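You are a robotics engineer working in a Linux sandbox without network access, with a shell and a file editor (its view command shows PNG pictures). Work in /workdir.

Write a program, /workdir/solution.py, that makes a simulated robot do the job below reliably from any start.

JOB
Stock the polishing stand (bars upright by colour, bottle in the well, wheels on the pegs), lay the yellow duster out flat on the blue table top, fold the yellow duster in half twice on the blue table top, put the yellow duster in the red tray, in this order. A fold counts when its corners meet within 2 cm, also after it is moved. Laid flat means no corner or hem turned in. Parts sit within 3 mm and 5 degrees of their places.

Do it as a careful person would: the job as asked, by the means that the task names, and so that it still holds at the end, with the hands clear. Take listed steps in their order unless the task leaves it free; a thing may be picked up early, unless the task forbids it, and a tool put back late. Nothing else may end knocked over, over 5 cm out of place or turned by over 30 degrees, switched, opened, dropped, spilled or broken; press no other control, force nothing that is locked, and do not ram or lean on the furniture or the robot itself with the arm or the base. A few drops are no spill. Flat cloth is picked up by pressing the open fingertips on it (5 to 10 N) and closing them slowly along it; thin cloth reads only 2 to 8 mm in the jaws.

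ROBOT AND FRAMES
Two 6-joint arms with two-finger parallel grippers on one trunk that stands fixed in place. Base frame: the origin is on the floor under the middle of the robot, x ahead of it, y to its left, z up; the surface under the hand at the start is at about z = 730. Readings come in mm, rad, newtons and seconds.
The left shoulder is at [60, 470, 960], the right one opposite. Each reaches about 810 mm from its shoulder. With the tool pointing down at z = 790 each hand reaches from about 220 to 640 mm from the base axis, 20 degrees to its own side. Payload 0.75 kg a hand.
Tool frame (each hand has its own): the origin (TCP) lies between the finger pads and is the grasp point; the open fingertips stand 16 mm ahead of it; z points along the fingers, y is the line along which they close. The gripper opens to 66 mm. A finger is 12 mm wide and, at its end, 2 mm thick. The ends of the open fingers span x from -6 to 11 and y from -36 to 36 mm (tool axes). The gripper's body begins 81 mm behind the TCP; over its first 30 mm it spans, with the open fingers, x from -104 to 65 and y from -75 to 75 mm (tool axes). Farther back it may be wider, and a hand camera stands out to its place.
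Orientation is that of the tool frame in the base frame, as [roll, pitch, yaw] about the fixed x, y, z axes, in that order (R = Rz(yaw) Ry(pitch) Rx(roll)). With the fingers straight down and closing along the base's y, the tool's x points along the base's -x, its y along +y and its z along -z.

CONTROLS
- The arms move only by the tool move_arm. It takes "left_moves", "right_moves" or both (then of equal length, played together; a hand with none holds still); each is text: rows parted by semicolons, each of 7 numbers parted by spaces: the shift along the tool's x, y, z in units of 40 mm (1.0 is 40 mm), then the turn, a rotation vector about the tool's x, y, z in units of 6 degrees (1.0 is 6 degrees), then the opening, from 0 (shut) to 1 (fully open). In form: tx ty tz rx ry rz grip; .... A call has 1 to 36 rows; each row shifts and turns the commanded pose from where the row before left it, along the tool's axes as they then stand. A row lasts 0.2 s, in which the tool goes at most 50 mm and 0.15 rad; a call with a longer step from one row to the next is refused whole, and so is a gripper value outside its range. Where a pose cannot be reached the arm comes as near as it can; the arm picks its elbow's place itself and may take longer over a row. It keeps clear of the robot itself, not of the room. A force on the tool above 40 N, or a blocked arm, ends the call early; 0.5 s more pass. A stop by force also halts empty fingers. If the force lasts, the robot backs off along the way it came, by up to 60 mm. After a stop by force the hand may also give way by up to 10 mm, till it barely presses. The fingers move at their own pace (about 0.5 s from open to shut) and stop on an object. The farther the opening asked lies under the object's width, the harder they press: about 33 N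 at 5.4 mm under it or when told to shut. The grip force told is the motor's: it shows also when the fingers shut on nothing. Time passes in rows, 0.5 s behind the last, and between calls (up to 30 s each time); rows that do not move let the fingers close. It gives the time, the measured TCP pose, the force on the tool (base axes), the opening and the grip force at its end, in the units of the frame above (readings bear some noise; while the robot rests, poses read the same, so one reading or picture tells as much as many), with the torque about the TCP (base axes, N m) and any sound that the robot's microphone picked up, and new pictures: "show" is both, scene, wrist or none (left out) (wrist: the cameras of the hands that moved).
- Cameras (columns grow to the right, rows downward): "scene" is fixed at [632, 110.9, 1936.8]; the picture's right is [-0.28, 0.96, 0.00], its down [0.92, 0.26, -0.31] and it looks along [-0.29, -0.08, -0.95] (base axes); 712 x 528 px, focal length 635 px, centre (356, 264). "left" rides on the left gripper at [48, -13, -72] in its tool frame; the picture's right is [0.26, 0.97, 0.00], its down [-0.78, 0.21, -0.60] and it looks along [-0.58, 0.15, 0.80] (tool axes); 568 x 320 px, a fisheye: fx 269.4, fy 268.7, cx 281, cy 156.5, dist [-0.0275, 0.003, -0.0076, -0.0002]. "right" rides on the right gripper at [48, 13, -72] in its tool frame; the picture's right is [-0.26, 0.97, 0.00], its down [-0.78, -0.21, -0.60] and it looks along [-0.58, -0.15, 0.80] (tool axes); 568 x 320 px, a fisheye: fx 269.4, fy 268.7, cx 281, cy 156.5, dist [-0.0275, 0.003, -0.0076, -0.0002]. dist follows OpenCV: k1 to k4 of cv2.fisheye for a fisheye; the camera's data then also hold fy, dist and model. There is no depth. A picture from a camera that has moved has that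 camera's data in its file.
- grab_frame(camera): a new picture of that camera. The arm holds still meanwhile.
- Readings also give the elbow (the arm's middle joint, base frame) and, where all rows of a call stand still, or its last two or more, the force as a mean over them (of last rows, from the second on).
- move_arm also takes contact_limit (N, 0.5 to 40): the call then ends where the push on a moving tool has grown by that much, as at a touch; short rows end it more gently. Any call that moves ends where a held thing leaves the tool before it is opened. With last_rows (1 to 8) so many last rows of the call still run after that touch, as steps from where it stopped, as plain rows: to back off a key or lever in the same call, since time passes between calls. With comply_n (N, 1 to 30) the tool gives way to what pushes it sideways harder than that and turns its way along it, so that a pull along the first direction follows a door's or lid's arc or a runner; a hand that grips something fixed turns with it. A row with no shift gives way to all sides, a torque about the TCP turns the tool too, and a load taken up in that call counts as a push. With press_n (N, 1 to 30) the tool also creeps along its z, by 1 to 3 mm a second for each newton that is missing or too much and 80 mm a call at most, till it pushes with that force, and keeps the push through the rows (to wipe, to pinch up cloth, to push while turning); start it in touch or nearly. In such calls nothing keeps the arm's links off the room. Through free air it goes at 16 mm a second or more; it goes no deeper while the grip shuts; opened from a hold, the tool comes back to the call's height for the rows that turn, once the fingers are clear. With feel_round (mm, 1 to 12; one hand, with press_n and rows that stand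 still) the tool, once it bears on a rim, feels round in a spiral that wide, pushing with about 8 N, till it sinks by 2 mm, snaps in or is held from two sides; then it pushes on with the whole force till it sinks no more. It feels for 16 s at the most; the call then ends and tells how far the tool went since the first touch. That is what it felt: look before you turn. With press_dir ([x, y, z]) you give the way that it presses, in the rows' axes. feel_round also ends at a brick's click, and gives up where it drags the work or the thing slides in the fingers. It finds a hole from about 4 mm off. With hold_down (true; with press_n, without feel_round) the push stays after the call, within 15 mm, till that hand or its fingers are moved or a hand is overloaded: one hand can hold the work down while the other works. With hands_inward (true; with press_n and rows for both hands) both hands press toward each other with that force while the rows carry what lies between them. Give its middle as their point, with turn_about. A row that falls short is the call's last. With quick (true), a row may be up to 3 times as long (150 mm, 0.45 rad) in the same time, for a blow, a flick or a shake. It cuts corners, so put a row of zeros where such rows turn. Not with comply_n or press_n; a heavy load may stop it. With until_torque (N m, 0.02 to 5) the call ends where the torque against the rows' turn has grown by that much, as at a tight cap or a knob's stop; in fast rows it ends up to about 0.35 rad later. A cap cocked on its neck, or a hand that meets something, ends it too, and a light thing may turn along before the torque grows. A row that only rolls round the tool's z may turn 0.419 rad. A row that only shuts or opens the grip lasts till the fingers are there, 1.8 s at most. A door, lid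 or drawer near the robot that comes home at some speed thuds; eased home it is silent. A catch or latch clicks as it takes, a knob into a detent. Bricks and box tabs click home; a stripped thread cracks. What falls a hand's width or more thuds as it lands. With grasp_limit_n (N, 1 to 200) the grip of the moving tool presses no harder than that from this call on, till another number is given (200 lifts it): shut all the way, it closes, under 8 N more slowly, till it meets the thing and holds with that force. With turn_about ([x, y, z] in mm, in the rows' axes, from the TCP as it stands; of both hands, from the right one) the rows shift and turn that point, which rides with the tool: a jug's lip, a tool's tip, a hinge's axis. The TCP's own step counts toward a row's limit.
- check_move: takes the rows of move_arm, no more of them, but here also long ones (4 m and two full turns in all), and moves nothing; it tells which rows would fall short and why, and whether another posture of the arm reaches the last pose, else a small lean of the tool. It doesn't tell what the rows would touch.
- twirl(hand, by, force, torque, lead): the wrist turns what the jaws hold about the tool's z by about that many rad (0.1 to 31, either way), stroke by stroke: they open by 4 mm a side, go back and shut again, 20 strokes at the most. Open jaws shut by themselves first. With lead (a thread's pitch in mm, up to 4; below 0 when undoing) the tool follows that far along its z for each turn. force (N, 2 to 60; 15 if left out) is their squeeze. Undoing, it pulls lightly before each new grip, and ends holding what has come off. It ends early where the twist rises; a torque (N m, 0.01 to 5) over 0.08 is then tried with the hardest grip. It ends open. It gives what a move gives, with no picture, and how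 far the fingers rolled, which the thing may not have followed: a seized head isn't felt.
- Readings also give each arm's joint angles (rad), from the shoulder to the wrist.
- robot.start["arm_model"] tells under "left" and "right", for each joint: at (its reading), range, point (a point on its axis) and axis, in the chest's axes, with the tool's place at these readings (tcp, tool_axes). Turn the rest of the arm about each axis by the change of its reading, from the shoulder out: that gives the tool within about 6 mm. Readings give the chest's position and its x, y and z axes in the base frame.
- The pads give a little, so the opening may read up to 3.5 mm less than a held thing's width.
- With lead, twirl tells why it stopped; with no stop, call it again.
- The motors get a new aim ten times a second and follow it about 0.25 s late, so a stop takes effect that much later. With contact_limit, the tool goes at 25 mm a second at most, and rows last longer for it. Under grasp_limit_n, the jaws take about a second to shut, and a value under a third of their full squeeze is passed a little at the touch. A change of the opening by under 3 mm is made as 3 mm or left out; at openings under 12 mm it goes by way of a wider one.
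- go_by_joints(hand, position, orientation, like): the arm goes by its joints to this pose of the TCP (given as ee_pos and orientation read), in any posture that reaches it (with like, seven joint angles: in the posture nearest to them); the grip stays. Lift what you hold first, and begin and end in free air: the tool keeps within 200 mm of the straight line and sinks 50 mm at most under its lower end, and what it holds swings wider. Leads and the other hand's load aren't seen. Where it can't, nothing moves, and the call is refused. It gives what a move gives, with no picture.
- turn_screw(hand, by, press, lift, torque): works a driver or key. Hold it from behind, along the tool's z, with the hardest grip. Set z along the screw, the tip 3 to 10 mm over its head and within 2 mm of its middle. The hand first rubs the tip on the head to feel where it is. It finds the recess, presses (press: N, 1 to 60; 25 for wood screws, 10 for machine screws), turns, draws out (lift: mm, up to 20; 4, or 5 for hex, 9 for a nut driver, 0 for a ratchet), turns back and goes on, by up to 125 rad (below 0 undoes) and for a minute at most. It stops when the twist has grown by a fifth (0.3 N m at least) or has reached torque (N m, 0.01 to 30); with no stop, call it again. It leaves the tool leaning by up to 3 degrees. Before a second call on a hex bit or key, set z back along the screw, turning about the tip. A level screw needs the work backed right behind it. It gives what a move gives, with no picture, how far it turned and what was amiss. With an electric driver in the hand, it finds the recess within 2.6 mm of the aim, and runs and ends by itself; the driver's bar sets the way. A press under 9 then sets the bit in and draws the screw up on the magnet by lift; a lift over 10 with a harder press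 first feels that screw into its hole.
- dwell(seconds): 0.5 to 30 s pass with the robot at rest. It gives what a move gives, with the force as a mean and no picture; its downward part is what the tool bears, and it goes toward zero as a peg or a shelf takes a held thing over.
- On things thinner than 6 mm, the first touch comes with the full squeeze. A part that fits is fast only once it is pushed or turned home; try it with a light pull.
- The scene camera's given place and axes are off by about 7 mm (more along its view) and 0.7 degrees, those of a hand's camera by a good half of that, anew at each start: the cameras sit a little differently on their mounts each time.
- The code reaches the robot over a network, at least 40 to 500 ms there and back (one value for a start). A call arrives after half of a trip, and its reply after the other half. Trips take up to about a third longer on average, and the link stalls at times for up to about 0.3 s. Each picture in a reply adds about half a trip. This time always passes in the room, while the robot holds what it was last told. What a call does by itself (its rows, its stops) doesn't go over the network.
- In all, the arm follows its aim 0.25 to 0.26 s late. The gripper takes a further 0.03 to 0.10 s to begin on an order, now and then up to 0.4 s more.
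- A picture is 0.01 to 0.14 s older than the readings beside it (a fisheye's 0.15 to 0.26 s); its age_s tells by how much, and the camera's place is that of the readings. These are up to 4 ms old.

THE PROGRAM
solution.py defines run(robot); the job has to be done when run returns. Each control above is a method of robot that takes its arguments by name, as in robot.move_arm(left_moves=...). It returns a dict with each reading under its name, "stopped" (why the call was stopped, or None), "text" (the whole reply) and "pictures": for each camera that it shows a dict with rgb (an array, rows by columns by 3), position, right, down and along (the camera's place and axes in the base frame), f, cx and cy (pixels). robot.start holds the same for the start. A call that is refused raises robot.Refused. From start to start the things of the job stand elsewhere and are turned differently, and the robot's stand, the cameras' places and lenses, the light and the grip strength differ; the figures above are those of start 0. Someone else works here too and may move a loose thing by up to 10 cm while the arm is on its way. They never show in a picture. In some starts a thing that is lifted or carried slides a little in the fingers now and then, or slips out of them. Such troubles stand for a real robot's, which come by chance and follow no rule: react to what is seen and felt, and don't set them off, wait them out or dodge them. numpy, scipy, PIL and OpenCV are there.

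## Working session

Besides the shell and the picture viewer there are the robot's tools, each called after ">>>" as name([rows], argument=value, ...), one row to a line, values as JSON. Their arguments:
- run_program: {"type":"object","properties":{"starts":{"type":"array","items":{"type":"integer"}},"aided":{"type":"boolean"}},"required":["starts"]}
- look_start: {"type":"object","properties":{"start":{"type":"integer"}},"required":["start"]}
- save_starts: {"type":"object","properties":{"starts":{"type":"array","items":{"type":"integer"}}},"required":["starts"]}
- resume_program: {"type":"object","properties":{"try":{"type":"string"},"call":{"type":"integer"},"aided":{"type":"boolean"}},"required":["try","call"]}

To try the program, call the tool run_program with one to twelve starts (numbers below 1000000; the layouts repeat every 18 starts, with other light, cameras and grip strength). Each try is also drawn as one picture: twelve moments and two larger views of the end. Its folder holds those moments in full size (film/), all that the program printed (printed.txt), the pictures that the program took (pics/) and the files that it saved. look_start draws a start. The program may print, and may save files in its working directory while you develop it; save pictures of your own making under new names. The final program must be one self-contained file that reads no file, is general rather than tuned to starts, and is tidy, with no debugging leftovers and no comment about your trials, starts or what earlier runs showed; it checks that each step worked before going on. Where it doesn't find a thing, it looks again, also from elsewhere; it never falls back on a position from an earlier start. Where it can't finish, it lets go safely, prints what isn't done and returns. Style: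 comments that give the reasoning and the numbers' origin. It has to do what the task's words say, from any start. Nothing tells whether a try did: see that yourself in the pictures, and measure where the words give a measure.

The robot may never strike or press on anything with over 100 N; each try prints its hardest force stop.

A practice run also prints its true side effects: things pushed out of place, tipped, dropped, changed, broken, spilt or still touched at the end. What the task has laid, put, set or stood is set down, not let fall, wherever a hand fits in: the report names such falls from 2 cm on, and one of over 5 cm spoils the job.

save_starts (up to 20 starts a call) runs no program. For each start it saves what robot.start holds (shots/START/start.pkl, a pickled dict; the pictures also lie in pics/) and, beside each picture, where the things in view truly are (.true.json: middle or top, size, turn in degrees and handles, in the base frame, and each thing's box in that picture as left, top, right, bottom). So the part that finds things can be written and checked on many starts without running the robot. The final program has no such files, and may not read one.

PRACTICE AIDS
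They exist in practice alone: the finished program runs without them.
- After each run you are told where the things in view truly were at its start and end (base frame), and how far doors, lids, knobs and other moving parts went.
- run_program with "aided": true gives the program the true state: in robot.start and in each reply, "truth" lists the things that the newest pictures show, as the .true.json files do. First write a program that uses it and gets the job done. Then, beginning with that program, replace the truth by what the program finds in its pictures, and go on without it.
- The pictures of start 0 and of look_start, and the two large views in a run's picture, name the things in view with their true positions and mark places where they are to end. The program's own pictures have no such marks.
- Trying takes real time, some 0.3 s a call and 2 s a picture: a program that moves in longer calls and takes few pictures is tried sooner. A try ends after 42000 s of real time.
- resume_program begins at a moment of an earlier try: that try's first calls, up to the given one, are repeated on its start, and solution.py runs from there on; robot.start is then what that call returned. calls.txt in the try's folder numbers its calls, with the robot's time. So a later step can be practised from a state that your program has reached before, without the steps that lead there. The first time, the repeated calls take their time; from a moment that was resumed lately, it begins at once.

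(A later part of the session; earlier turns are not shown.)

```bash
cd /workdir && cat src/70_duster.py && cat src/55_cloth.py
```

```text
# ---------------------------------------------------------------- spreading the duster
#
# The duster keeps a crease wherever it is bent back sharply. So a corner that may be turned in is never
# pinched, and the piece in the jaws, which can't turn over, always goes in front when the duster is laid.

X, Y = np.eye(2)
# A hem is pinched with one finger on the bare table, so that no strip is left over that could turn under.
HEM_DEPTH, HEM_END = SPAN / 2 - 3.5, 15.0
HANG = SIDE - 14                        # of the duster below two such pinches
TIP_DEPTH, TIP_SPAN = 70.0, 50.0        # a tip that may be anything is pinched this far in
TRAIL = SIDE * 2 ** 0.5 - TIP_DEPTH     # what hangs below such a pinch
ANY_TURN = range(-90, 90, 18)
LONG_GRIP = 185.0
TOE = 15 * DEG                          # bows the hanging duster so that its lower corners point away from the robot


class Spreader(Pincher):
    true_hem = X                        # the direction from the hem that the last lay left free, into the duster

    @property
    def lane(self):
        """From where to where along y the table is free between stand and tray."""
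        return self.stand(box_points(*STAND_BOX))[:, 1].max(), self.tray(TRAY)[:, 1].min()

    @property
    def bed(self):
        """The middle of the duster's place: in that lane, as near as platform and table allow."""
        near = max(PLATFORM_X + 84, self.table.p[0] - TABLE_HALF[0] + 20)
        # The right arm runs out of reach when the table stands far to the left, so keep to the stand's side.
        return np.array([near + SIDE / 2, min(self.lane[0] + SIDE / 2 + 34, np.mean(self.lane))])

    @property
    def farthest(self):
        """How far ahead the fingertips may go, for the rails on the wall."""
        return self.table.p[0] + TABLE_HALF[0] - 46

    def duster(self, height=2.0):
        """The duster's outline in a new picture from above."""
        for _ in range(3):
            view = self.look()
            cloth = cloth_in(view, height)
            if cloth:
                self.find_tray(view)
                return cloth
        raise Lost

    def within_reach(self, middle, apart, toe=0.0):
        """Whether both hands, side by side, can hold the duster so far apart about this point."""
        columns, body = self.obstacles(), hand_points(8)
        return all(any(arm.room(pose) > 0.08 and columns.clearance(pose(body)) > 10 and pose(HAND_BODY)[:, 2].min() > TABLE_Z + 15
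                       for pose in reaching(arm, middle + side * apart / 2 * np.r_[Y, 0], -side * np.pi / 2,
                                            least_lean(apart), self.rolls[arm.name] - side * toe))
                   for arm, side in zip(self.arms, (1, -1)))

    def hem_grip(self, cloth, hem, exact, deeper=0.0, away=False):
        """Both hands' poses as far apart on a hem as they can get, or None. With the hands side by side the
        hem faces the robot, or else `away` from it. An `exact` grip has both corners with the ridges along the hem."""
        stations = [HEM_END, hem.length - HEM_END]
        if not exact:
            stations += [station for trim in (20, 45, 70) for station in (HEM_END + trim, hem.length - HEM_END - trim)
                         if hem.length - trim > LONG_GRIP + 2 * HEM_END]
        options, grips = {}, []
        for arm, station in itertools.product(self.arms, stations):
            at_corner = station < 30 or hem.whole and station > hem.length - 30
            spot = cloth.nearest(hem.start + station * hem.way) + (HEM_DEPTH + deeper) * hem.inward
            turns = (-10, 0, 10) if exact else (-10, 0, 10, 80, 90, 100) if at_corner else (-20, -10, 0, 10, 20, 70, 90, 110)
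            options[arm, station] = self.pinch_options(arm, spot, hem.way, turns, SPAN)
        for left, right in itertools.permutations(stations, 2):
            if (abs(left - right) > min(LONG_GRIP, hem.length - 2 * HEM_END - 1)
                    and (cross(hem.inward, hem.way) * (left - right) < 0) == away):
                pair = self.best_pair(options[self.left, left], options[self.right, right])
                if pair:
                    grips.append((pair[0] - abs(left - right) / 20, *pair[1:]))
        return min(grips, key=lambda grip: grip[0])[1:] if grips else None

    def take_hem(self, hem, grip):
        """Pinch a hem. Returns how far apart to hold the hands, the y for their middle that keeps the duster
        in its lane, and how long it hangs."""
        note("HEM", hem.start, hem.end, hem.chance, hem.doubt)
        apart = self.pinch_both(*grip) - 5
        spare = max(0.0, SIDE - 2 * HEM_END - apart)        # of the held hem, beyond the second hand
        corner_right = norm(tips(self.right)[:2] - hem.start) < hem.length / 2
        self.true_hem = X if spare > 0.8 * SIDE or hem.whole else Y if corner_right else -Y
        return apart, self.bed[1] - spare * (0.45 if corner_right else 0.0), np.hypot(HANG, 0.7 * spare)

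    def fling(self, points, apart, toe=0.0):
        """Lift what both hands hold to the first of the points, take it through the others and let go."""
        here, start = (tips(self.left) + tips(self.right))[:2] / 2, points[0]
        via = at((2 * here + start[:2]) / 3, 0.5 * (start[2] - TABLE_Z))
        self.carry_both([via, start - 45 * UP, start], apart, toe=toe, fling=points[1:])
        cloth_truth(self, "laid")
        self.let_go(*self.arms)

    def lay_back(self, hem, grip):
        """Take the duster by a hem that faces the robot, and lay it on its place from the far edge to the near one."""
        apart, y, length = self.take_hem(hem, grip)
        end, toe = np.array([self.bed[0] - SIDE / 2 + 30, y]), TOE * (apart > LONG_GRIP)
        run = min(265.0, self.farthest - 70 - end[0])
        while run > 200 and not self.within_reach(at(end + run * X, length + 40), apart, toe):
            run -= 5
        note("run", run, apart)
        self.fling(flinging(end, X, run - 230, run, length), apart, toe)

    def lay_forward(self, hem, grip, away):
        """Take the duster by a hem and lay it so that the opposite hem lies before the robot.

        If the held hem faces the robot, this turns the duster over, and that hem is laid back on top of it.
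        """
        apart, y, length = self.take_hem(hem, grip)
        end = np.array([self.bed[0] + SIDE / 2, y])
        start = max(0.0, end[0] - self.farthest + 30)
        while start < 80 and not self.within_reach(at(end - start * X, length + 40), apart):
            start += 5
        points = flinging(end, -X, start, 205, length)
        limit = end[0] - (0 if away else 95)
        while len(points) > 5 and not (points[-1][0] <= limit and self.within_reach(points[-1], apart)
                                       and self.within_reach(at(points[-1], 14), apart) | (not away)):
            points.pop()
        x, height = points[-1][0], points[-1][2] - TABLE_Z
        rest = [(x, 14)] if away else [(x, 0.7 * height), (x - 20, 0.4 * height), (x - 55, 26), (x - 80, 13)]
        note("run", start, apart, x, height)
        if height > 14:
            points += list(paced([points[-1], *(at((x, y), height) for x, height in rest)], 24))[1:]
        self.true_hem = X
        self.fling(points, apart)

    def facing(self, cloth, hem):
        """The turn, and the place for the duster's middle, that bring a hem before both hands; or None."""
        angle = -angle_of(hem.inward)
        outline, ends = ((points - cloth.middle) @ rot_z(angle)[:2, :2].T for points in (cloth.outline, np.array([hem.start, hem.end])))
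        near = self.bed[0] - SIDE / 2 + 8 if hem.length > LONG_GRIP else PLATFORM_X + 135     # close hands lean apart
        goal = np.array([min(near - ends[0, 0], self.farthest + 10 - outline[:, 0].max()), self.lane[0] + 28 - outline[:, 1].min()])
        reach = norm(goal + ends - self.right.shoulder[:2]).min()
        fits = goal[1] + outline[:, 1].max() < self.lane[1] + 10 and reach < 665 and abs(angle) < 75 * DEG    # more crumples it
        return (angle, goal) if fits and (abs(angle) > 10 * DEG or norm(goal - cloth.middle) > 12) else None

    def slide(self, cloth, angle, goal):
        """Press both open fingertips on the duster's middle, and turn and shift it on the table."""
        arm, parts = self.left, eased(max(abs(angle) / 0.1, norm(goal - cloth.middle) / 8))
        heading = bearing(arm, (goal + cloth.middle) / 2) - angle / 2
        for lean in np.arange(0, 37, 9) * DEG:
            path = [tips_at(at(cloth.middle + part * (goal - cloth.middle), 0), heading + part * angle, lean) for part in [0, *parts]]
            if min(arm.room(pose) for pose in [hovering(path[0], 75), *path]) > 0.02:
                break
        note("SLIDE", angle / DEG, cloth.middle, goal)
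        self.touch(arm, path[0], FULL_OPEN, 4)
        self.stroke(arm, [pose.raised(tips(arm)[2] - TABLE_Z) for pose in path[1:]], FULL_OPEN, 4)
        self.go(arm, hovering(arm.pose, FLIGHT), speed=15)
        self.true_hem = X

    def trail(self, cloth, variant):
        """Hang the duster from a point near one of its tips, which untangles it, and lay it out from there."""
        corners = sorted(cloth.corners(), key=lambda corner: -norm(corner.point - cloth.middle) - 60 * corner.chance)
        # It folds most easily along its threads, and those run with the hems.
        spots = [(corner.inside(TIP_DEPTH), -corner.inward, corner.legs if corner.clean else [corner.inward, left_of(corner.inward)])
                 for corner in corners[:3]] + [(cloth.middle, X, [X, Y])]
        spots = spots[variant % len(spots):] + spots
        for arm, (spot, out, ways) in itertools.product(self.arms, spots):
            options = [option for way in ways for option in self.pinch_options(arm, spot, way, (-10, 0, 10), TIP_SPAN)]
            if options:
                break
        # The tip is to go in front, and the wrist has to be able to turn it there.
        turn = self.trail_course() - angle_of(out)
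        pose = min(options, key=lambda option: option[0] + abs(wrap(heading_of(option[1]) + turn + 45 * DEG)), default=(0, None))[1]
        self.pinch(arm, pose, TIP_SPAN)
        if arm is self.left:
            self.lay_trail(-45 * DEG + np.clip(wrap(heading_of(pose) + turn + 45 * DEG), -0.8, 0.8))
        else:                           # only fetch it
            self.carry(arm, [tips(arm) + 380 * UP, at(self.bed - (60, 60), 380)])

    def trail_course(self):
        return max(42 * DEG, np.arccos(min(1.0, (self.farthest - 75 - PLATFORM_X - 130) / TRAIL)))

    def lay_trail(self, heading):
        """Lay what the left hand holds from the near right to the far left. What hangs lowest is always one of
        the duster's own corners, and that comes to lie before both hands."""
        arm, way = self.left, rot_z(self.trail_course())[:2, 0]
        end = np.array([PLATFORM_X + 130, self.bed[1] - 145]) + TRAIL * way
        start, *points = flinging(end, -way, TRAIL - 240, TRAIL - 10, TRAIL + 15)
        self.carry(arm, [at(tips(arm), max(200, tips(arm)[2] - TABLE_Z)), start - 40 * UP, start], heading, fling=points)
        self.let_go(arm)
        self.true_hem = X

    def iron(self, cloth, corners):
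        """Open corners that are turned onto the duster: one fingertip pins it, the other strokes outward."""
        middle = cloth.quad().mean(0)
        for corner in corners:
            out, short = unit(corner - middle), norm(cloth.nearest(corner) - corner)
            pin = corner - (2 * short + 17) * out           # the corner's tip lies twice as far in as its fold
            options = [(*option, arm) for arm in self.arms
                       for option in self.pinch_options(arm, pin + 25 * out, left_of(out), (-30, -15, 0, 15, 30), 64)]
            note("IRON", corner, short, len(options))
            if options:
                _, pose, arm = min(options, key=lambda option: option[0])
                way = pose.R[:, 1] * np.sign(pose.R[:2, 1] @ out)
                R = rot(2.5 * DEG * np.cross(way, UP)) @ pose.R      # so that the pinning finger bears the load
                self.touch(arm, Pose(at(pin + 10 * out, 0) - 10 * way - R @ PINCH, R), 14, 5)
                widths = np.arange(19, 65, 5.0)
                self.stroke(arm, [arm.pose.moved(way * (width - 14) / 2) for width in widths], widths, 5)
                self.go(arm, hovering(arm.pose, FLIGHT), speed=15)
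                self.park(arm)

    def put_down(self, arm):
        """Lay what one hand holds on the duster's place, clear of stand and tray, and let go."""
        end = self.bed - (SIDE / 2 - 30, 95)
        try:
            if holding(arm) and tips(arm)[2] > TABLE_Z + 60:
                if arm is self.left:
                    return self.lay_trail(None)
                self.carry(arm, [at(end + step * X, height) for step, height in ((190, 300), (120, 220), (20, 60), (0, 12))],
                           heading_of(arm.pose))
        except Lost:
            pass
        self.let_go(arm)

    def release(self):
        """Put down whatever the hands hold, and take them out of the picture. The left has more reach and goes last."""
        if holding(self.left) and self.right.width < 16:
            self.let_go(self.right)
            self.park(self.right)
        for arm in sorted(self.arms, key=holding):
            if arm.width < 16:
                self.put_down(arm)
            self.park(arm)

    def next_move(self, cloth, done):
        """A letter for the move that the duster needs next, and that move. `done` has the letters so far:
        Trail, Walk along a part of a hem, Lay by a whole hem, Forward, Over, Iron, Rotate, and ! where one failed."""
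        failures = done[-6:].count("!")
        lays = "".join(letter for letter in done.split("T")[-1] if letter in "WLFO!")
        share, deeper = cloth.area / SIDE ** 2, 3.0 * (failures % 3)
        # A duster that lies double passes for a smaller one, and a lay by its corners only clamps the layers.
        if not done or done.endswith("L") and share < 0.74 or len(lays) >= (4 if share < 0.6 else 12):
            return "T", lambda: self.trail(cloth, failures)
        stubborn = lays.endswith("LL") and share > 0.8
        if (share > 0.85 or lays.endswith(("O", "F"))) and not done.endswith("II"):
            # Corners that were held end on top. Those that trailed end below, where ironing only sets the crease.
            corners = [corner for corner, short in zip(cloth.quad(), cloth.shortfalls()) if BLUNT <= short < 45
                       and (corner[0] < cloth.middle[0] or stubborn and "O" in lays)]
            if corners and not done.endswith("I") or corners and lays.endswith("O"):
                return "I", lambda: self.iron(cloth, corners)
        hems = [hem for hem in cloth.hems() if hem.chance > 0.2 and (lays or not hem.whole or hem.doubt < 3)]
        if lays and share < (0.93 if lays.endswith("W") else 0.8):
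            hems = [hem for hem in hems if hem.inward @ self.true_hem > 0.5] or hems
        for whole in (True, False):
            chosen = sorted((hem for hem in hems if hem.whole == whole), key=lambda hem: max(hem.doubt, 2.5)
                            - min(hem.length, SIDE - 10) / 12 - hem.inward @ self.true_hem - hem.chance)
            for hem in chosen:
                for away, exact in itertools.product((False, True), (True, False) if whole else (False,)):
                    grip = self.hem_grip(cloth, hem, exact, deeper, away) if whole or not away else None
                    if grip and (away or whole and stubborn):
                        return "F" if away else "O", lambda: self.lay_forward(hem, grip, away)
                    if grip:
                        return "L" if whole else "W", lambda: self.lay_back(hem, grip)
                    move = self.facing(cloth, hem) if whole and not exact and hem.inward[0] > 0.8 and not done.endswith("R") else None
                    if move:
                        return "R", lambda: self.slide(cloth, *move)
        for hem in chosen if not done.endswith("RR") else ():
            move = self.facing(cloth, hem)
            if move:
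                return "R", lambda: self.slide(cloth, *move)
        return "T", lambda: self.trail(cloth, failures)

    def spread(self, rounds=40):
        """Lay the duster out flat. Returns its outline.

        Trailed, it shows a corner with a stretch of its hems. Held there and at a point of one hem, it hangs
        with that corner's other hem free, and so that shows whole when it is laid. By that it is laid out.
        """
        done = ""
        for _ in range(rounds):
            try:
                cloth = self.duster()
                cloth_truth(self, "SPREAD?")
                note("RECT", cloth.frame()[2], cloth.shortfalls(), cloth.area ** .5, [(round(float(k.doubt), 1), round(float(k.chance), 1)) for k in cloth.corners() if k.doubt < 4.5],
                     [(round(h.length), h.whole) for h in cloth.hems()])
                self.done = done
                checkpoint(self)
                if cloth.flat():
                    return cloth
                letter, move = self.next_move(cloth, done)
                done += letter
                note("DOING", done)
                move()
            except Lost:
                done += "!"
                note("LOST", done, [l.split(", in ")[1] for l in traceback.format_exc().split("\n") if ", in " in l][1:])
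            self.release()
        raise Failed("the duster is not laid out flat")
# ---------------------------------------------------------------- seeing the duster

SIDE = 292.0                            # of the square duster, measured in pictures of it lying flat
STEP = 2.0
BLUNT = 12.0                            # a corner that stays so far inside the square is turned in
SHORTEST_HEM = 85.0                     # on less there is no room for both hands


def cross(a, b):
    return a[..., 0] * b[..., 1] - a[..., 1] * b[..., 0]


def meeting(first, second):
    """Where two lines, a point and a direction each, cross."""
    (a, u), (b, v) = first, second
    return a + u * cross(b - a, v) / (cross(u, v) + 1e-9)


class Corner:
    """A point of the outline with the directions of the two borders that leave it."""

    def __init__(self, point, legs, bow, view):
        self.point, self.legs = point, legs
        self.inward = unit(legs[0] + legs[1])
        self.angle = np.arccos(np.clip(legs[0] @ legs[1], -1, 1))
        # How unlike the duster's own corner it is, whose hems run straight and at a right angle: 1 to 2 for those.
        self.doubt = abs(self.angle - np.pi / 2) / (10 * DEG) + bow / 2
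        # Folds make corners too, but mostly blunt ones, and their bulges are unevenly lit.
        grid = np.array([(a, b, 1) for a in range(5, 50, 3) for b in range(5, 50, 3) if a + b < 62], float)
        shade = np.log(view.colours(view.project(grid @ [[*legs[0], 0], [*legs[1], 0], at(point, 2)]), 0.5)[:, :2].mean(1) + 4)
        uneven = np.std(shade - grid @ np.linalg.lstsq(grid, shade, rcond=None)[0])
        self.chance = 1 / (1 + np.exp(max(0.0, self.angle - np.pi / 2) / (10 * DEG)) * (uneven / 0.06) ** 1.6)

    @property
    def clean(self):
        return self.doubt < 3.3

    def inside(self, depth):
        return self.point + depth * self.inward


class Hem:
    """A straight stretch of the outline from a corner on; a whole one ends at the next corner."""

    def __init__(self, start, end, side, corners):
        self.start, self.end, self.whole = start, end, len(corners) == 2
        self.chance, self.doubt = max(corner.chance for corner in corners), max(corner.doubt for corner in corners)
        self.way, self.length = unit(end - start), norm(end - start)
        self.inward = side * left_of(self.way)


class Cloth:
    """The duster's outline on the table, counterclockwise, with a point every STEP mm."""

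    def __init__(self, view, blob, height):
        self.view = view
        contours = cv2.findContours(blob.astype(np.uint8), cv2.RETR_EXTERNAL, cv2.CHAIN_APPROX_NONE)[0]
        pixels = gaussian_filter1d(max(contours, key=len)[:, 0].astype(float), 1.0, axis=0, mode="wrap")
        pixels = self.on_edge(pixels)
        points = view.lift(pixels, height)[:, :2]
        if cross(points, np.roll(points, -1, 0)).sum() < 0:
            points = points[::-1]
        along = np.r_[0, np.cumsum(norm(points - np.roll(points, -1, 0)))]
        self.outline = np.array([np.interp(np.arange(0, along[-1], STEP), along[:-1], axis) for axis in points.T]).T
        self.area = cross(points, np.roll(points, -1, 0)).sum() / 2
        self.middle = view.lift(mask_pixels(blob).mean(0), height)[:2]
        pixels = view.project(np.c_[self.outline, np.full(len(self.outline), TABLE_Z + height)])
        columns, rows = np.rint(pixels).astype(int).T
        self.free = view.shows(pixels) & grown(view.clear, -3)[rows.clip(0, blob.shape[0] - 1),
                                                               columns.clip(0, blob.shape[1] - 1)]

    def on_edge(self, pixels):
        """Move border pixels to where the colour is half way from yellow to its surroundings."""
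        along = unit(np.roll(pixels, -2, 0) - np.roll(pixels, 2, 0))
        normals, offsets = np.c_[-along[:, 1], along[:, 0]], np.arange(-3, 3.1, 0.5)
        yellow = self.view.colours(pixels[:, None] + offsets[:, None] * normals[:, None]) @ (1.0, 0.3, -1.0)
        change = np.diff(yellow, axis=1) ** 2
        shift = change @ (offsets[1:] - 0.25) / (change.sum(1) + 1e-6)
        return pixels + gaussian_filter1d(shift, 1.0, mode="wrap")[:, None] * normals

    def corners(self):
        """The outline's convex bends, sharpest first."""
        points, span = self.outline, int(30 / STEP)
        back, ahead = unit(np.roll(points, span, 0) - points), unit(np.roll(points, -span, 0) - points)
        angles = np.arctan2(cross(ahead, back), np.sum(ahead * back, 1)) % (2 * np.pi)
        found = []
        for k in np.argsort(angles):
            around = np.arange(k - span, k + span + 1) % len(points)
            if angles[k] > 140 * DEG or angles[around].min() < angles[k] or not self.free[around[5:-5]].all():
                continue
            lines, bow = [], 0.0
            for side in (1, -1):
                leg = (k + side * np.arange(int(8 / STEP), int(60 / STEP))) % len(points)
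                leg = points[leg[self.free[leg]]] if self.free[leg].sum() > 8 else points[leg]
                axes = np.linalg.svd(leg - leg.mean(0))[2]
                lines.append((leg.mean(0), axes[0] * np.sign(axes[0] @ (leg.mean(0) - points[k]))))
                bow = max(bow, np.abs((leg - leg.mean(0)) @ axes[1]).max())
            meet = meeting(*lines)
            blunt = norm(meet - points[k])
            found.append(Corner(meet if blunt < 8 else points[k], (lines[0][1], lines[1][1]), max(bow, blunt / 3), self.view))
        return found

    def hems(self):
        """The straight stretches of the outline that begin at a corner, the most promising first."""
        corners, found = [corner for corner in self.corners() if corner.doubt < 4.5], []
        for corner, side in itertools.product(corners, (1, -1)):
            first = np.argmin(norm(self.outline - corner.point))
            indices = (first + side * np.arange(int((SIDE + 24) / STEP))) % len(self.outline)
            run = self.outline[indices] - corner.point
            for k in range(len(run) - 1, int(SHORTEST_HEM / STEP), -1):
                way, length = unit(run[k]), norm(run[k])
                if (np.abs(cross(run[:k], way)).max() < 4 + length / 30 and way @ corner.legs[side < 0] > np.cos(20 * DEG)
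                        and length > SHORTEST_HEM and self.free[indices[:k]].mean() > 0.8):
                    partners = [other for other in corners if norm(other.point - corner.point - run[k]) < 28
                                and norm(other.point - corner.point) > SIDE - 30]
                    if not partners:
                        found.append(Hem(corner.point, corner.point + run[k], side, [corner]))
                    elif side > 0:
                        found.append(Hem(corner.point, partners[0].point, side, [corner, partners[0]]))
                    break
        return sorted(found, key=lambda hem: -hem.length * hem.chance ** 0.5)

    def rectangle(self):
        """Corners of the rectangle along whose sides most of the outline runs, counterclockwise."""
        points = self.outline[self.free]
        (x, y), size, angle = cv2.minAreaRect(points.astype(np.float32))

        def misses(v):
            local = np.abs((points - v[:2]) @ rot_z(v[2])[:2, :2])
            return (local - v[3:]).max(1)

        v = least_squares(misses, [x, y, angle * DEG, size[0] / 2, size[1] / 2], loss="cauchy",
                          f_scale=2.0, x_scale=[1, 1, 0.01, 1, 1]).x
        return v[:2] + (v[3:] * [(1, 1), (-1, 1), (-1, -1), (1, -1)]) @ rot_z(v[2])[:2, :2].T

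    def frame(self):
        """That rectangle's middle, the direction of its sides that point away from the robot, and its depth and width."""
        corners = self.rectangle()
        sides = np.roll(corners, -1, 0) - corners
        k = np.argmax(unit(sides)[:, 0])
        return corners.mean(0), unit(sides[k]), norm(sides[[k, k - 1]])

    def end(self, way, width, guess, depth):
        """The middle of the duster's last `depth` mm along `way`, and the direction that this end faces.
        The duster is `width` wide there, with its middle about in line with the point `guess`."""
        points = self.outline[self.free]
        front = (points @ way).max(initial=-1e3)
        points = points[points @ way > front - depth]
        if len(points) * STEP < 0.6 * width:
            raise Lost

        def misses(v):
            local = (points - v[:2]) @ rot_z(angle_of(way) + v[2])[:2, :2]
            return np.r_[softened(np.maximum(local[:, 0], np.abs(local[:, 1]) - width / 2), 2.0), cross(way, v[:2] - guess) / 20]

        starts = [guess + (front - 3 - guess @ way) * way + aside * left_of(way) for aside in (0, -20, 20)]
        v = min((least_squares(misses, [*start, 0.0], x_scale=[1, 1, 0.01]) for start in starts), key=lambda fit: fit.cost).x
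        return v[:2], rot_z(angle_of(way) + v[2])[:2, 0]

    def chord(self, point, way, half_width=12.0):
        """The middle and the length of the cloth's extent along `way` through a point."""
        offsets = self.outline - point
        along = offsets[np.abs(cross(offsets, way)) < half_width] @ way
        if not along.min(initial=0) < 0 < along.max(initial=0):
            raise Lost
        back, front = np.median(along[along < 0]), np.median(along[along > 0])
        return point + (back + front) / 2 * way, front - back

    def nearest(self, point):
        return self.outline[np.argmin(norm(self.outline - point))]

    def square(self):
        """Whether the whole square shows, its corners perhaps turned in."""
        return self.area > 0.92 * SIDE ** 2 and np.abs(sides_of(self.rectangle()) - SIDE).max() < 14

    def quad(self):
        """Where the hems would meet if they ran straight on at each corner of that rectangle."""
        corners, meets = self.rectangle(), []
        for k, corner in enumerate(corners):
            lines = []
            for other in corners[[k - 1, k - 3]]:
                way, offsets = unit(other - corner), self.outline - corner
                along, aside = offsets @ way, cross(way, offsets)
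                near = (np.abs(aside) < 25) & (along > 30) & (along < 150)
                fit = least_squares(lambda v: v[0] + v[1] * along[near] / 100 - aside[near], [0, 0], loss="cauchy").x if near.any() else (0, 0)
                lines.append((corner + fit[0] * left_of(way), way + fit[1] / 100 * left_of(way)))
            meets.append(meeting(*lines))
        return np.array(meets)

    def shortfalls(self):
        """How far the outline stays from each of those points."""
        return np.array([norm(self.outline - corner).min() for corner in self.quad()])

    def flat(self):
        return self.area > 0.965 * SIDE ** 2 and self.square() and self.shortfalls().max() < BLUNT


def sides_of(corners):
    return norm(corners - np.roll(corners, -1, 0))


def cloth_in(view, height=2.0):
    """The duster as a picture shows it, taken to lie so high over the table; None if it doesn't show."""
    # The arms are known only roughly by their poses. Better, all that is neither duster nor table hides something.
    known, view.clear = view.clear, np.ones_like(view.clear)
    yellow, (u, v) = view.painted("yellow"), (view.chroma - view.reference).transpose(2, 0, 1)
    view.clear = known | grown(grown(yellow | (v - u > -0.2) & (view.light > 22), 2), -2)
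    found = blobs(grown(grown(yellow, 2), -2), 300)
    return Cloth(view, found[0], height) if found else None
```

```bash
cd /workdir && cat dev/main_k4.py && cat dev/exp.py && cat dev/debug.py && cat dev/main_f1.py && cat b.sh dev/fk.sh dev/see.sh
```

```text
def rel(w, tag):
    w.release(); cloth = w.duster(); t = true(w, 'yellow duster')[0]; c = np.array(t['own_corners']) - (0, 0, 730)
    note('=', tag, c.astype(int).tolist(), 'top', t['top_z'] - 730, {'%d%d' % (i, j): round(norm(c[i] - c[j])) for i in range(4) for j in range(i) if norm(c[i] - c[j]) < 120}, np.round(cloth.frame()[2]))
    checkpoint(w); return cloth
def relay(w, cloth):
    hem = max((h for h in cloth.hems() if h.whole), key=lambda h: h.inward[0]); w.lay_back(hem, w.hem_grip(cloth, hem, True)); c = rel(w, 'L'); note(c.flat(), c.shortfalls()); return c
def f1(w, c): w.fold_across(c); return rel(w, 'f1')
def f2(w, c): w.fold_along(c); return rel(w, 'f2')
def cb(w, c, **k): w.comb_packet(c, **k); return rel(w, 'cb')
def views(w, cloth):
    m, ahead, size = cloth.frame(); spot = m - size[0] / 2 * ahead * 0.6 + END_SIDE * (size[1] / 2 - 52) * left_of(ahead)
    peek(w, w.left if END_SIDE > 0 else w.right, spot, -60 * END_SIDE, 10, 75); w.park()
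def all2(w, c):
    c = f2(w, c); views(w, c); c = cb(w, c); views(w, c); return c
def G(**k): globals().update(k)
def run(robot):
    w = restore(Folder, robot, resumed(robot))
    try:
        job = queued(); cloth = w.duster(); cloth_truth(w, 'start')
        exec(job, globals(), dict(w=w, c=cloth))
    except Exception:
        note(traceback.format_exc())
def lay(w, arms, y, apart, x0, x1, L, headings=None, speed=18, z1=8):
    """hands hang at x0, sweep, end at x1"""
    d = np.sign(x1 - x0); run = abs(x1 - x0); sweep = run - L + 25
    st = [(8, L + 12), (sweep, L - 35), (sweep + 0.62 * (run - sweep), 0.5 * L), (run - 18, 25), (run, z1)]
    w.carry({arm: [at((x0 + d * s, y + side * apart / 2), h) for s, h in st] for arm, side in arms}, speed=speed, headings=headings)
def iron(w, outs, span=36):
    for arm, out in outs.items():
        w.press(arm, 3, tips(arm)[2] - TABLE_Z - 3)
        here = arm.pose; widths = np.array([13., 20, 27, 34, 40])
        w.play({arm: [here.moved(np.r_[out * k / 2, 0]) for k in widths]}, {arm: widths}, pressing=True, press_n=3, press_dir=list(arm.aim_R.T @ -UP))
        w.go(arm, hovering(arm.pose, FLIGHT), speed=15)
def report(w, tag):
    cloth = w.duster(); c = cloth_truth(w, tag); r = cloth.rectangle()
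    note('RECT', np.round(r).tolist(), sides_of(r), cloth.shortfalls(), cloth.area ** .5); checkpoint(w)
    return cloth, c
def near_pair(c):
    k = min(range(4), key=lambda k: c[k, 0] + c[k - 1, 0]); a, b = c[k, :2], c[k - 1, :2]
    a, b = (a, b) if a[1] > b[1] else (b, a); u = unit(a - b); n = np.array([u[1], -u[0]])
    return (a, unit(n - u)), (b, unit(n + u))
def gaps(c):
    return {(i, j): round(norm((c[i] - c[j])[:2])) for i in range(4) for j in range(i) if norm(c[i] - c[j]) < 90}
def quad(cloth):
    """near-right, near-left, far-left, far-right"""
    r = cloth.rectangle(); pts = [k.point for k in cloth.corners()]
    out = []
    for p in r:
        q = min(pts, key=lambda q: norm(q - p)) if pts else p
        out.append(q if norm(q - p) < 15 else p)
    m = r.mean(0)
    return np.array(sorted(out, key=lambda p: np.arctan2(*(p - m)[::-1]) % (2 * np.pi)))[[2, 1, 0, 3]]
def peek(w, arm, spot, yaw, lean=0., lowest=90):
    pose = w.viewpoint(arm, at(spot, 0), yaw * DEG, lean * DEG, lowest)
    if pose: w.fly(arm, pose, opening=66); return w.look(arm)
def scan(w, arm, a, b, count, yaw=0., lean=-20., height=150.):
    views = []
    for k, p in enumerate(np.linspace(a, b, count)):
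        pose = Pose(at(p, height), hand_turn(yaw * DEG, lean * DEG))
        if arm.room(pose) < 0.02: note('no room', p); continue
        w.fly(arm, pose, opening=66) if not views else w.go(arm, pose)
        views.append(w.look(arm))
    w.park(arm); return views
def queued():
    lines = open('/workdir/dev/queue.txt').read().strip().split('\n')
    open('/workdir/dev/queue.txt', 'w').write('\n'.join(lines[1:]) + '\n'); note('JOB', lines[0]); return lines[0]
import pickle, time, traceback
np.set_printoptions(suppress=True, precision=1, linewidth=220)
_OUT = open('out.txt', 'w')
_STATE = {'n': 0, 't': 0, 'log': [], 'w0': time.time()}
def note(*words):
    print('[%d %.0fs %.0fw]' % (_STATE['n'], _STATE['t'], time.time() - _STATE['w0']), *[('%.2f' % w if isinstance(w, float) else w) for w in words], file=_OUT, flush=True)
class Spy:
    def __init__(s, robot): s.r = robot; s.start = robot.start; s.Refused = robot.Refused; s.truth = robot.start.get('truth')
    def __getattr__(s, name):
        def call(**k):
            r = getattr(s.r, name)(**k); _STATE['n'] += 1; _STATE['t'] = r.get('time', _STATE['t'])
            if r.get('truth'): s.truth = r['truth']
            s.last = r
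            if r.get('stopped'): note('STOP', r['stopped'][:70])
            ex = [l for l in r['text'].split('\n') if not l.startswith(('time', 'left_', 'right_', 'chest', 'left joints', 'right joints', 'taken', 'stopped', 'stops so far'))]
            if ex: note('TEXT', ' / '.join(ex)[:200])
            return r
        return call
_look = World.look
def _spy_look(self, arm=None):
    v = _look(self, arm)
    d = dict(rgb=v.rgb.astype(np.uint8), lens=v.lens.__dict__, p=v.pose.p, R=v.pose.R, clear=np.packbits(v.clear), ref=v.reference, name=arm.name if arm else 'scene',
             truth=getattr(self.robot, 'truth', None), hands={a.name: (a.pose.p, a.pose.R, a.width) for a in self.arms}, given={k: self.given[k] + self.errors[k] for k in ('stand', 'table') if k in self.given})
    pickle.dump(d, open('v%03d.pkl' % _STATE['n'], 'wb'))
    v.number = _STATE['n']
    return v
World.look = _spy_look
def save_world(w, f='world.pkl'):
    pickle.dump(dict(errors=w.errors, given={k: (v.p, v.R) if isinstance(v, Pose) else v for k, v in w.given.items()}, refs=w.references), open(f, 'wb'))
class _P(pickle.Pickler):
    def persistent_id(s, o):
        if isinstance(o, Pose): return ('Pose', o.p, o.R)
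        if isinstance(o, Part): return ('Part', o.colour, o.pose.p, o.pose.R)
        if isinstance(o, Arm): return ('Arm', o.name)
        if isinstance(o, (View, Matches, Spy)): return ('none',)
        return None
def checkpoint(w, tag=''):
    note('CHECKPOINT', tag)
    d = {k: v for k, v in w.__dict__.items() if k not in ('robot', 'sightings', 'left', 'right', 'arms')}
    _P(open('ck%03d.pkl' % _STATE['n'], 'wb')).dump(dict(w=d, arms={a.name: a.__dict__ for a in w.arms}, n=_STATE['n'], truth=w.robot.truth))
def restore(cls, robot, path):
    w = cls.__new__(cls); w.robot = Spy(robot); w.left = Arm.__new__(Arm); w.right = Arm.__new__(Arm); w.arms = (w.left, w.right); w.sightings = []
    class U(pickle.Unpickler):
        def persistent_load(s, i): return Pose(i[1], i[2]) if i[0] == 'Pose' else getattr(w, i[1]) if i[0] == 'Arm' else Part(i[1], Pose(i[2], i[3])) if i[0] == 'Part' else None
    d = U(open(path, 'rb')).load(); w.__dict__.update(d['w'])
    for k, v in d['arms'].items(): getattr(w, k).__dict__.update(v)
    _STATE['n'] = d['n']
    if not w.robot.truth: w.robot.truth = d['truth']
    return w
def resumed(robot):
    """The checkpoint, of those named in dev/resume.txt, that fits the state in which this run begins."""
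    if robot.start['time'] < 0.5: return None
    class U(pickle.Unpickler):
        def persistent_load(s, i): return i
    def miss(path):
        d = U(open(path, 'rb')).load()
        return sum(norm(d['arms'][n]['read_pose'][1] - robot.start[n + '_ee_pos']) for n in ('left', 'right'))
    paths = ['/workdir/runs/' + l.strip() for l in open('/workdir/dev/resume.txt') if l.strip()]
    best = min(paths, key=miss); note('resumed', best, miss(best))
    return best
def true(w, name): return [t for t in (w.robot.truth or []) if t['name'] == name]
def cloth_truth(w, tag=''):
    if tag in ('tent', 'sheet', 'laid') or tag.endswith('!'): w.look()
    t = true(w, 'yellow duster')
    if not t: note(tag, 'no cloth truth'); return None
    c = np.array(t[0]['own_corners']); c[:, 2] -= 730
    note(tag, 'CLOTH', c.astype(int).tolist(), 'sides', np.round(norm(c - np.roll(c, -1, 0))).astype(int).tolist(), 'top', t[0]['top_z'] - 730, 'open', t[0].get('lies_open'))
    return c
def run(robot):
    path = resumed(robot)
    w = restore(Folder, robot, path) if path else Folder(Spy(robot))
    try:
        if not path:
            w.calibrate(); w.stock(); note('STOCKED'); checkpoint(w)
        note('bed', w.bed)
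        cloth = w.spread(13); note('FLAT')
        for step in (w.fold_across, w.fold_along, w.into_tray):
            step(cloth); w.release()
            cloth, c = report(w, step.__name__); note('GAPS', gaps(c), cloth.frame())
            if step != w.into_tray:
                m, ahead, size = cloth.frame()
                for sy in (1, -1): peek(w, w.left, m + size[0] / 2 * ahead + sy * size[1] / 2 * left_of(ahead), -30, 0)
                w.park()
    except Exception:
        note(traceback.format_exc())
#!/bin/sh
cat dev/exp.py dev/$1.py > /tmp/main.py && python3 build.py /tmp/main.py
#!/bin/sh
for r in "$@"; do for d in /workdir/runs/$r*; do echo == ${d##*/}; grep -v "CHECKPOINT\|RECT\|File\|\^\|~\|pressed\|spot\|resumed\|\] start" $d/out.txt | sed -E 's/^\[([0-9]+) [^]]*\]/\1/; s/ +/ /g; s/, /,/g; s/CLOTH //; s/sides \[[^]]*\]//; s/open .*//; s/pinched (left|right) \[[^]]*\] \[[^]]*\]/\1 w/; s/m,a,s=c.frame.*w.park\(\);//' | tr -d "'" | cut -c1-150; done; done
#!/bin/sh
# see.sh run : the wrist views of a run
cd /workdir; n=$(python3 - "$@" <<'P'
import sys,glob,pickle
print(' '.join(r+':'+','.join(f[-7:-4] for f in sorted(glob.glob(glob.glob('runs/%s*'%r)[0]+'/v*.pkl')) if pickle.load(open(f,'rb'))['name']!='scene') for r in sys.argv[1:]))
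P
); python3 dev/raw.py 4 0.65 $n
```

```bash
cd /workdir && grep -n "def trail" -A32 src_old5/70_duster.py | head -60; grep -n "def trail" -A28 src_old4/70_duster.py | head -50; cat dev/t31.py; cat dev/sv.py; python3 - <<'P'
import pickle,glob
d=pickle.load(open(sorted(glob.glob('/workdir/runs/080*/v*.pkl'))[-1],'rb'))
for t in d['truth']:
    if 'duster' in t['name'] or 'tray' in t['name']: print(t)
P
```

```text
124:    def trail(self, cloth, deeper):
125-        """Hang the duster from one point, which untangles it, and drag it away from the robot.
126-
127-        What hangs lowest is always one of its own corners, and that comes to trail on the table.
128-        """
129-        goal = np.array([PLATFORM_X + 130, self.bed[1] - 145])      # for that corner
130-        course = max(42 * DEG, np.arccos(min(1.0, (self.farthest - 55 - goal[0]) / TRAIL)))
131-        way = rot_z(course)[:2, 0]
132-        spots = [(corner.inside(TIP_DEPTH + deeper), -corner.inward) for corner in sorted(cloth.corners(), key=lambda corner: -corner.chance)]
133-        for arm, (spot, out) in itertools.product(self.arms, spots + [(cloth.middle, way)]):
134-            # The wrist can turn the tip to the front only if the tip lies to the left of the hand's heading.
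135-            options = [option for option in self.pinch_options(arm, spot, left_of(out), (-45, -30, -15, 0, 15, 30, 45), SPAN)
136-                       if np.sin(angle_of(out) - heading_of(option[1])) > 0]
137-            if options:
138-                break
139-        pose = min(options, key=lambda option: option[0], default=(0, None))[1]
140-        self.pinch(arm, pose)
141-        if arm is self.right:       # only fetch it
142-            spot = self.bed - (60, 60)
143-            return self.carry(arm, [tips(arm) + 380 * UP, at(spot, 380)])
144-        start, heading = goal - 60 * way, heading_of(pose) + course - angle_of(out)
145-        self.carry(arm, [tips(arm) + 200 * UP, at((start + self.bed) / 2, 400), at(start, 400)], heading)
146-        cloth_truth(self, "hung!")
147-        self.carry(arm, [at(start + step * way, height) for step, height in
148-                         ((60, 340), (190, 275), (300, 190), (385, 90), (TRAIL + 60, 30), (TRAIL + 60, 10))], heading)
149-        self.let_go(arm)
150-
151-    def iron(self, cloth):
152-        """Open the corners that are turned onto the duster: one fingertip pins it, the other strokes outward."""
153-        corners = cloth.quad()
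154-        for corner, short in zip(corners, cloth.shortfalls()):
155-            out = unit(corner - corners.mean(0))
156-            spot = corner - (2 * short + 17) * out          # the corner's tip lies twice as far in as its fold
114:    def trail(self, cloth):
115-        """Hang the duster from one point, which untangles it, and drag it away from the robot.
116-
117-        What hangs lowest is always one of its own corners, and that comes to trail on the table.
118-        """
119-        corners = sorted(cloth.corners(), key=lambda corner: -corner.chance)
120-        for arm in self.arms:
121-            poses = itertools.chain((self.corner_pose(arm, corner) for corner in corners), [self.pinch_pose(arm, cloth.middle, X, ANY_TURN)])
122-            pose = next(filter(None, poses), None)
123-            if pose:
124-                break
125-        self.pinch(arm, pose)
126-        if arm is self.right:       # only fetch it
127-            spot = self.bed - (60, 60)
128-            return self.carry(arm, [tips(arm) + 380 * UP, at(spot, 380), at(spot, 15)])
129-        start, end = self.bed - (150, 215), np.array([min(self.bed[0] + 190, self.farthest - 70), self.bed[1] + 95])
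130-        self.carry(arm, [tips(arm) + 200 * UP, at((start + self.bed) / 2, 400), at(start, 400)])
131-        cloth_truth(self, "hung!")
132-        self.carry(arm, [at(start + part * (end - start), height)
133-                         for part, height in ((0.05, 335), (0.55, 265), (0.85, 170), (1, 90), (1, 15))])
134-        self.let_go(arm)
135-
136-    def put_down(self, arm):
137-        """Lower what a hand holds onto the duster's place, clear of stand and tray, and let go."""
138-        low, high = ((-100, -80), (100, 130)) if arm is self.left else ((-110, -130), (-60, -100))
139-        spot, height = np.clip(tips(arm)[:2], self.bed + low, self.bed + high), tips(arm)[2] - TABLE_Z
140-        try:
141-            if holding(arm) and height > 32:
142-                self.carry(arm, [at(spot, max(60, 0.7 * height)), at(spot, 15)])
"""dry-run next_move with the history that the run had: t31.py run:n,n[:done]"""
from dry import *
import time,dry,os,re
dry.VERB=bool(os.environ.get('V'))
for a in sys.argv[1:]:
    d,ns,*rest=a.split(':'); log=open('/workdir/runs/%s/out.txt'%d).read()
    for f in sorted(glob.glob('/workdir/runs/%s/ck*.pkl'%d)):
        n=f[-7:-4]
        if ns!='all' and n not in ns.split(','): continue
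        if not os.path.exists('/workdir/runs/%s/v%s.pkl'%(d,n)): continue
        m=re.search(r'\[%d \S+ \S+\] DOING (\S+)'%int(n),log)
        done=rest[0] if rest else m.group(1)[:-1] if m else 'T'
        w=restore(f); c=cloth_in(load('/workdir/runs/%s/v%s.pkl'%(d,n))); t=time.time()
        if done.rstrip('!I').endswith('W') and 'true_hem' not in w.__dict__: w.true_hem=Y
        l,m=w.next_move(c,done); print('==',d[4:],n,done,'->',l,'%.1fs'%(time.time()-t),'%.2f'%(c.area/SIDE**2),' '.join('%d%s/%d/d%.1f/c%.1f'%(h.length,'W'*h.whole,angle_of(h.inward)/DEG,h.doubt,h.chance) for h in c.hems()[:4]),flush=True)
        lib.note=lambda *a: note(*[x for x in a if not isinstance(x,np.ndarray) or abs(x).max()>60]) if dry.VERB or 'TIGHT' in a[0] else None
        if os.environ.get('GO'):
            try: m(); w.release()
            except Lost: print('   LOST')
"""python3 dev/sv.py cols res run:num,num|all|tag=a,b ... : top-view crops (scene), true corners marked; tags come from out.txt"""
import sys,re,os; sys.path.insert(0,'/workdir/dev')
from off import *
def topview(v,res=1.2,h=2,marks=True):
    tx,ty=v.d['given']['table'][:2]
    xs=np.arange(190,620,res); ys=np.arange(ty-210,ty+250,res)+float(os.environ.get("DY",0))
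    P=np.stack([*np.meshgrid(xs,ys,indexing='ij'),np.full((len(xs),len(ys)),730.+h)],-1)
    px=v.project(P).astype(np.float32)
    im=cv2.remap(v.rgb.astype(np.uint8),px[...,0],px[...,1],cv2.INTER_CUBIC)
    if marks:
        for t in v.truth or []:
            if t['name']=='yellow duster':
                for k,c in enumerate(t['own_corners']):
                    q=v.lift(v.project(np.array(c)),h); u=(int((q[1]-ys[0])/res),int((q[0]-xs[0])/res))
                    cv2.circle(im,u,2,(255,0,255),-1); cv2.putText(im,'%d:%d'%(k,c[2]-730),(u[0]+4,u[1]-3),0,.35,(255,0,255),1)
    return im
if __name__=='__main__':
    ims=[];labels=[]
    for a in sys.argv[3:]:
        run,nums=a.split(':')
        for d in sorted(glob.glob('/workdir/runs/%s'%run) or glob.glob('/workdir/runs/%s*'%run)):
            if nums.startswith('tag='):
                ns=[int(l[1:].split()[0]) for l in open(d+'/out.txt') if re.search(r'\] (%s)\S* CLOTH'%nums[4:].replace(',','|'),l)]
                have=[int(f[-7:-4]) for f in glob.glob(d+'/v*.pkl')]
                fs=[d+'/v%03d.pkl'%max(h for h in have if h<=n) for n in ns]
            else: fs=sorted(glob.glob(d+'/v*.pkl')) if nums=='all' else [d+'/v%03d.pkl'%int(n) for n in nums.split(',')]
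            for f in fs:
                v=load(f); labels.append(d.split('start')[-1]+' '+f[-7:-4]); res=float(sys.argv[2])
                ims.append(topview(v,res) if v.name=='scene' else cv2.resize(img(v),None,fx=460/res/568,fy=460/res/568,interpolation=cv2.INTER_AREA))
    show(ims,int(sys.argv[1]),1,labels)
{'name': 'yellow duster', 'centre': [344.0, 211.0, 737.0], 'corners': [[256.0, 160.0, 739.0], [401.0, 127.0, 743.0], [430.0, 263.0, 745.0], [304.0, 292.0, 752.0]], 'top_z': 775.0, 'own_corners': [[298.0, 288.0, 765.0], [306.0, 279.0, 764.0], [307.0, 288.0, 731.0], [309.0, 278.0, 733.0]], 'lies_open': 0.25}
{'name': 'red tray', 'top': [450.0, 375.0, 734.0], 'size': [200.0, 200.0], 'yaw': 90.0}
{'name': 'red tray', 'centre': [450.0, 375.0, 742.0], 'size': [210.0, 210.0, 25.0], 'yaw': -90.0, 'tilt': 0, 'foot_top_z': [730.0, 755.0]}
```

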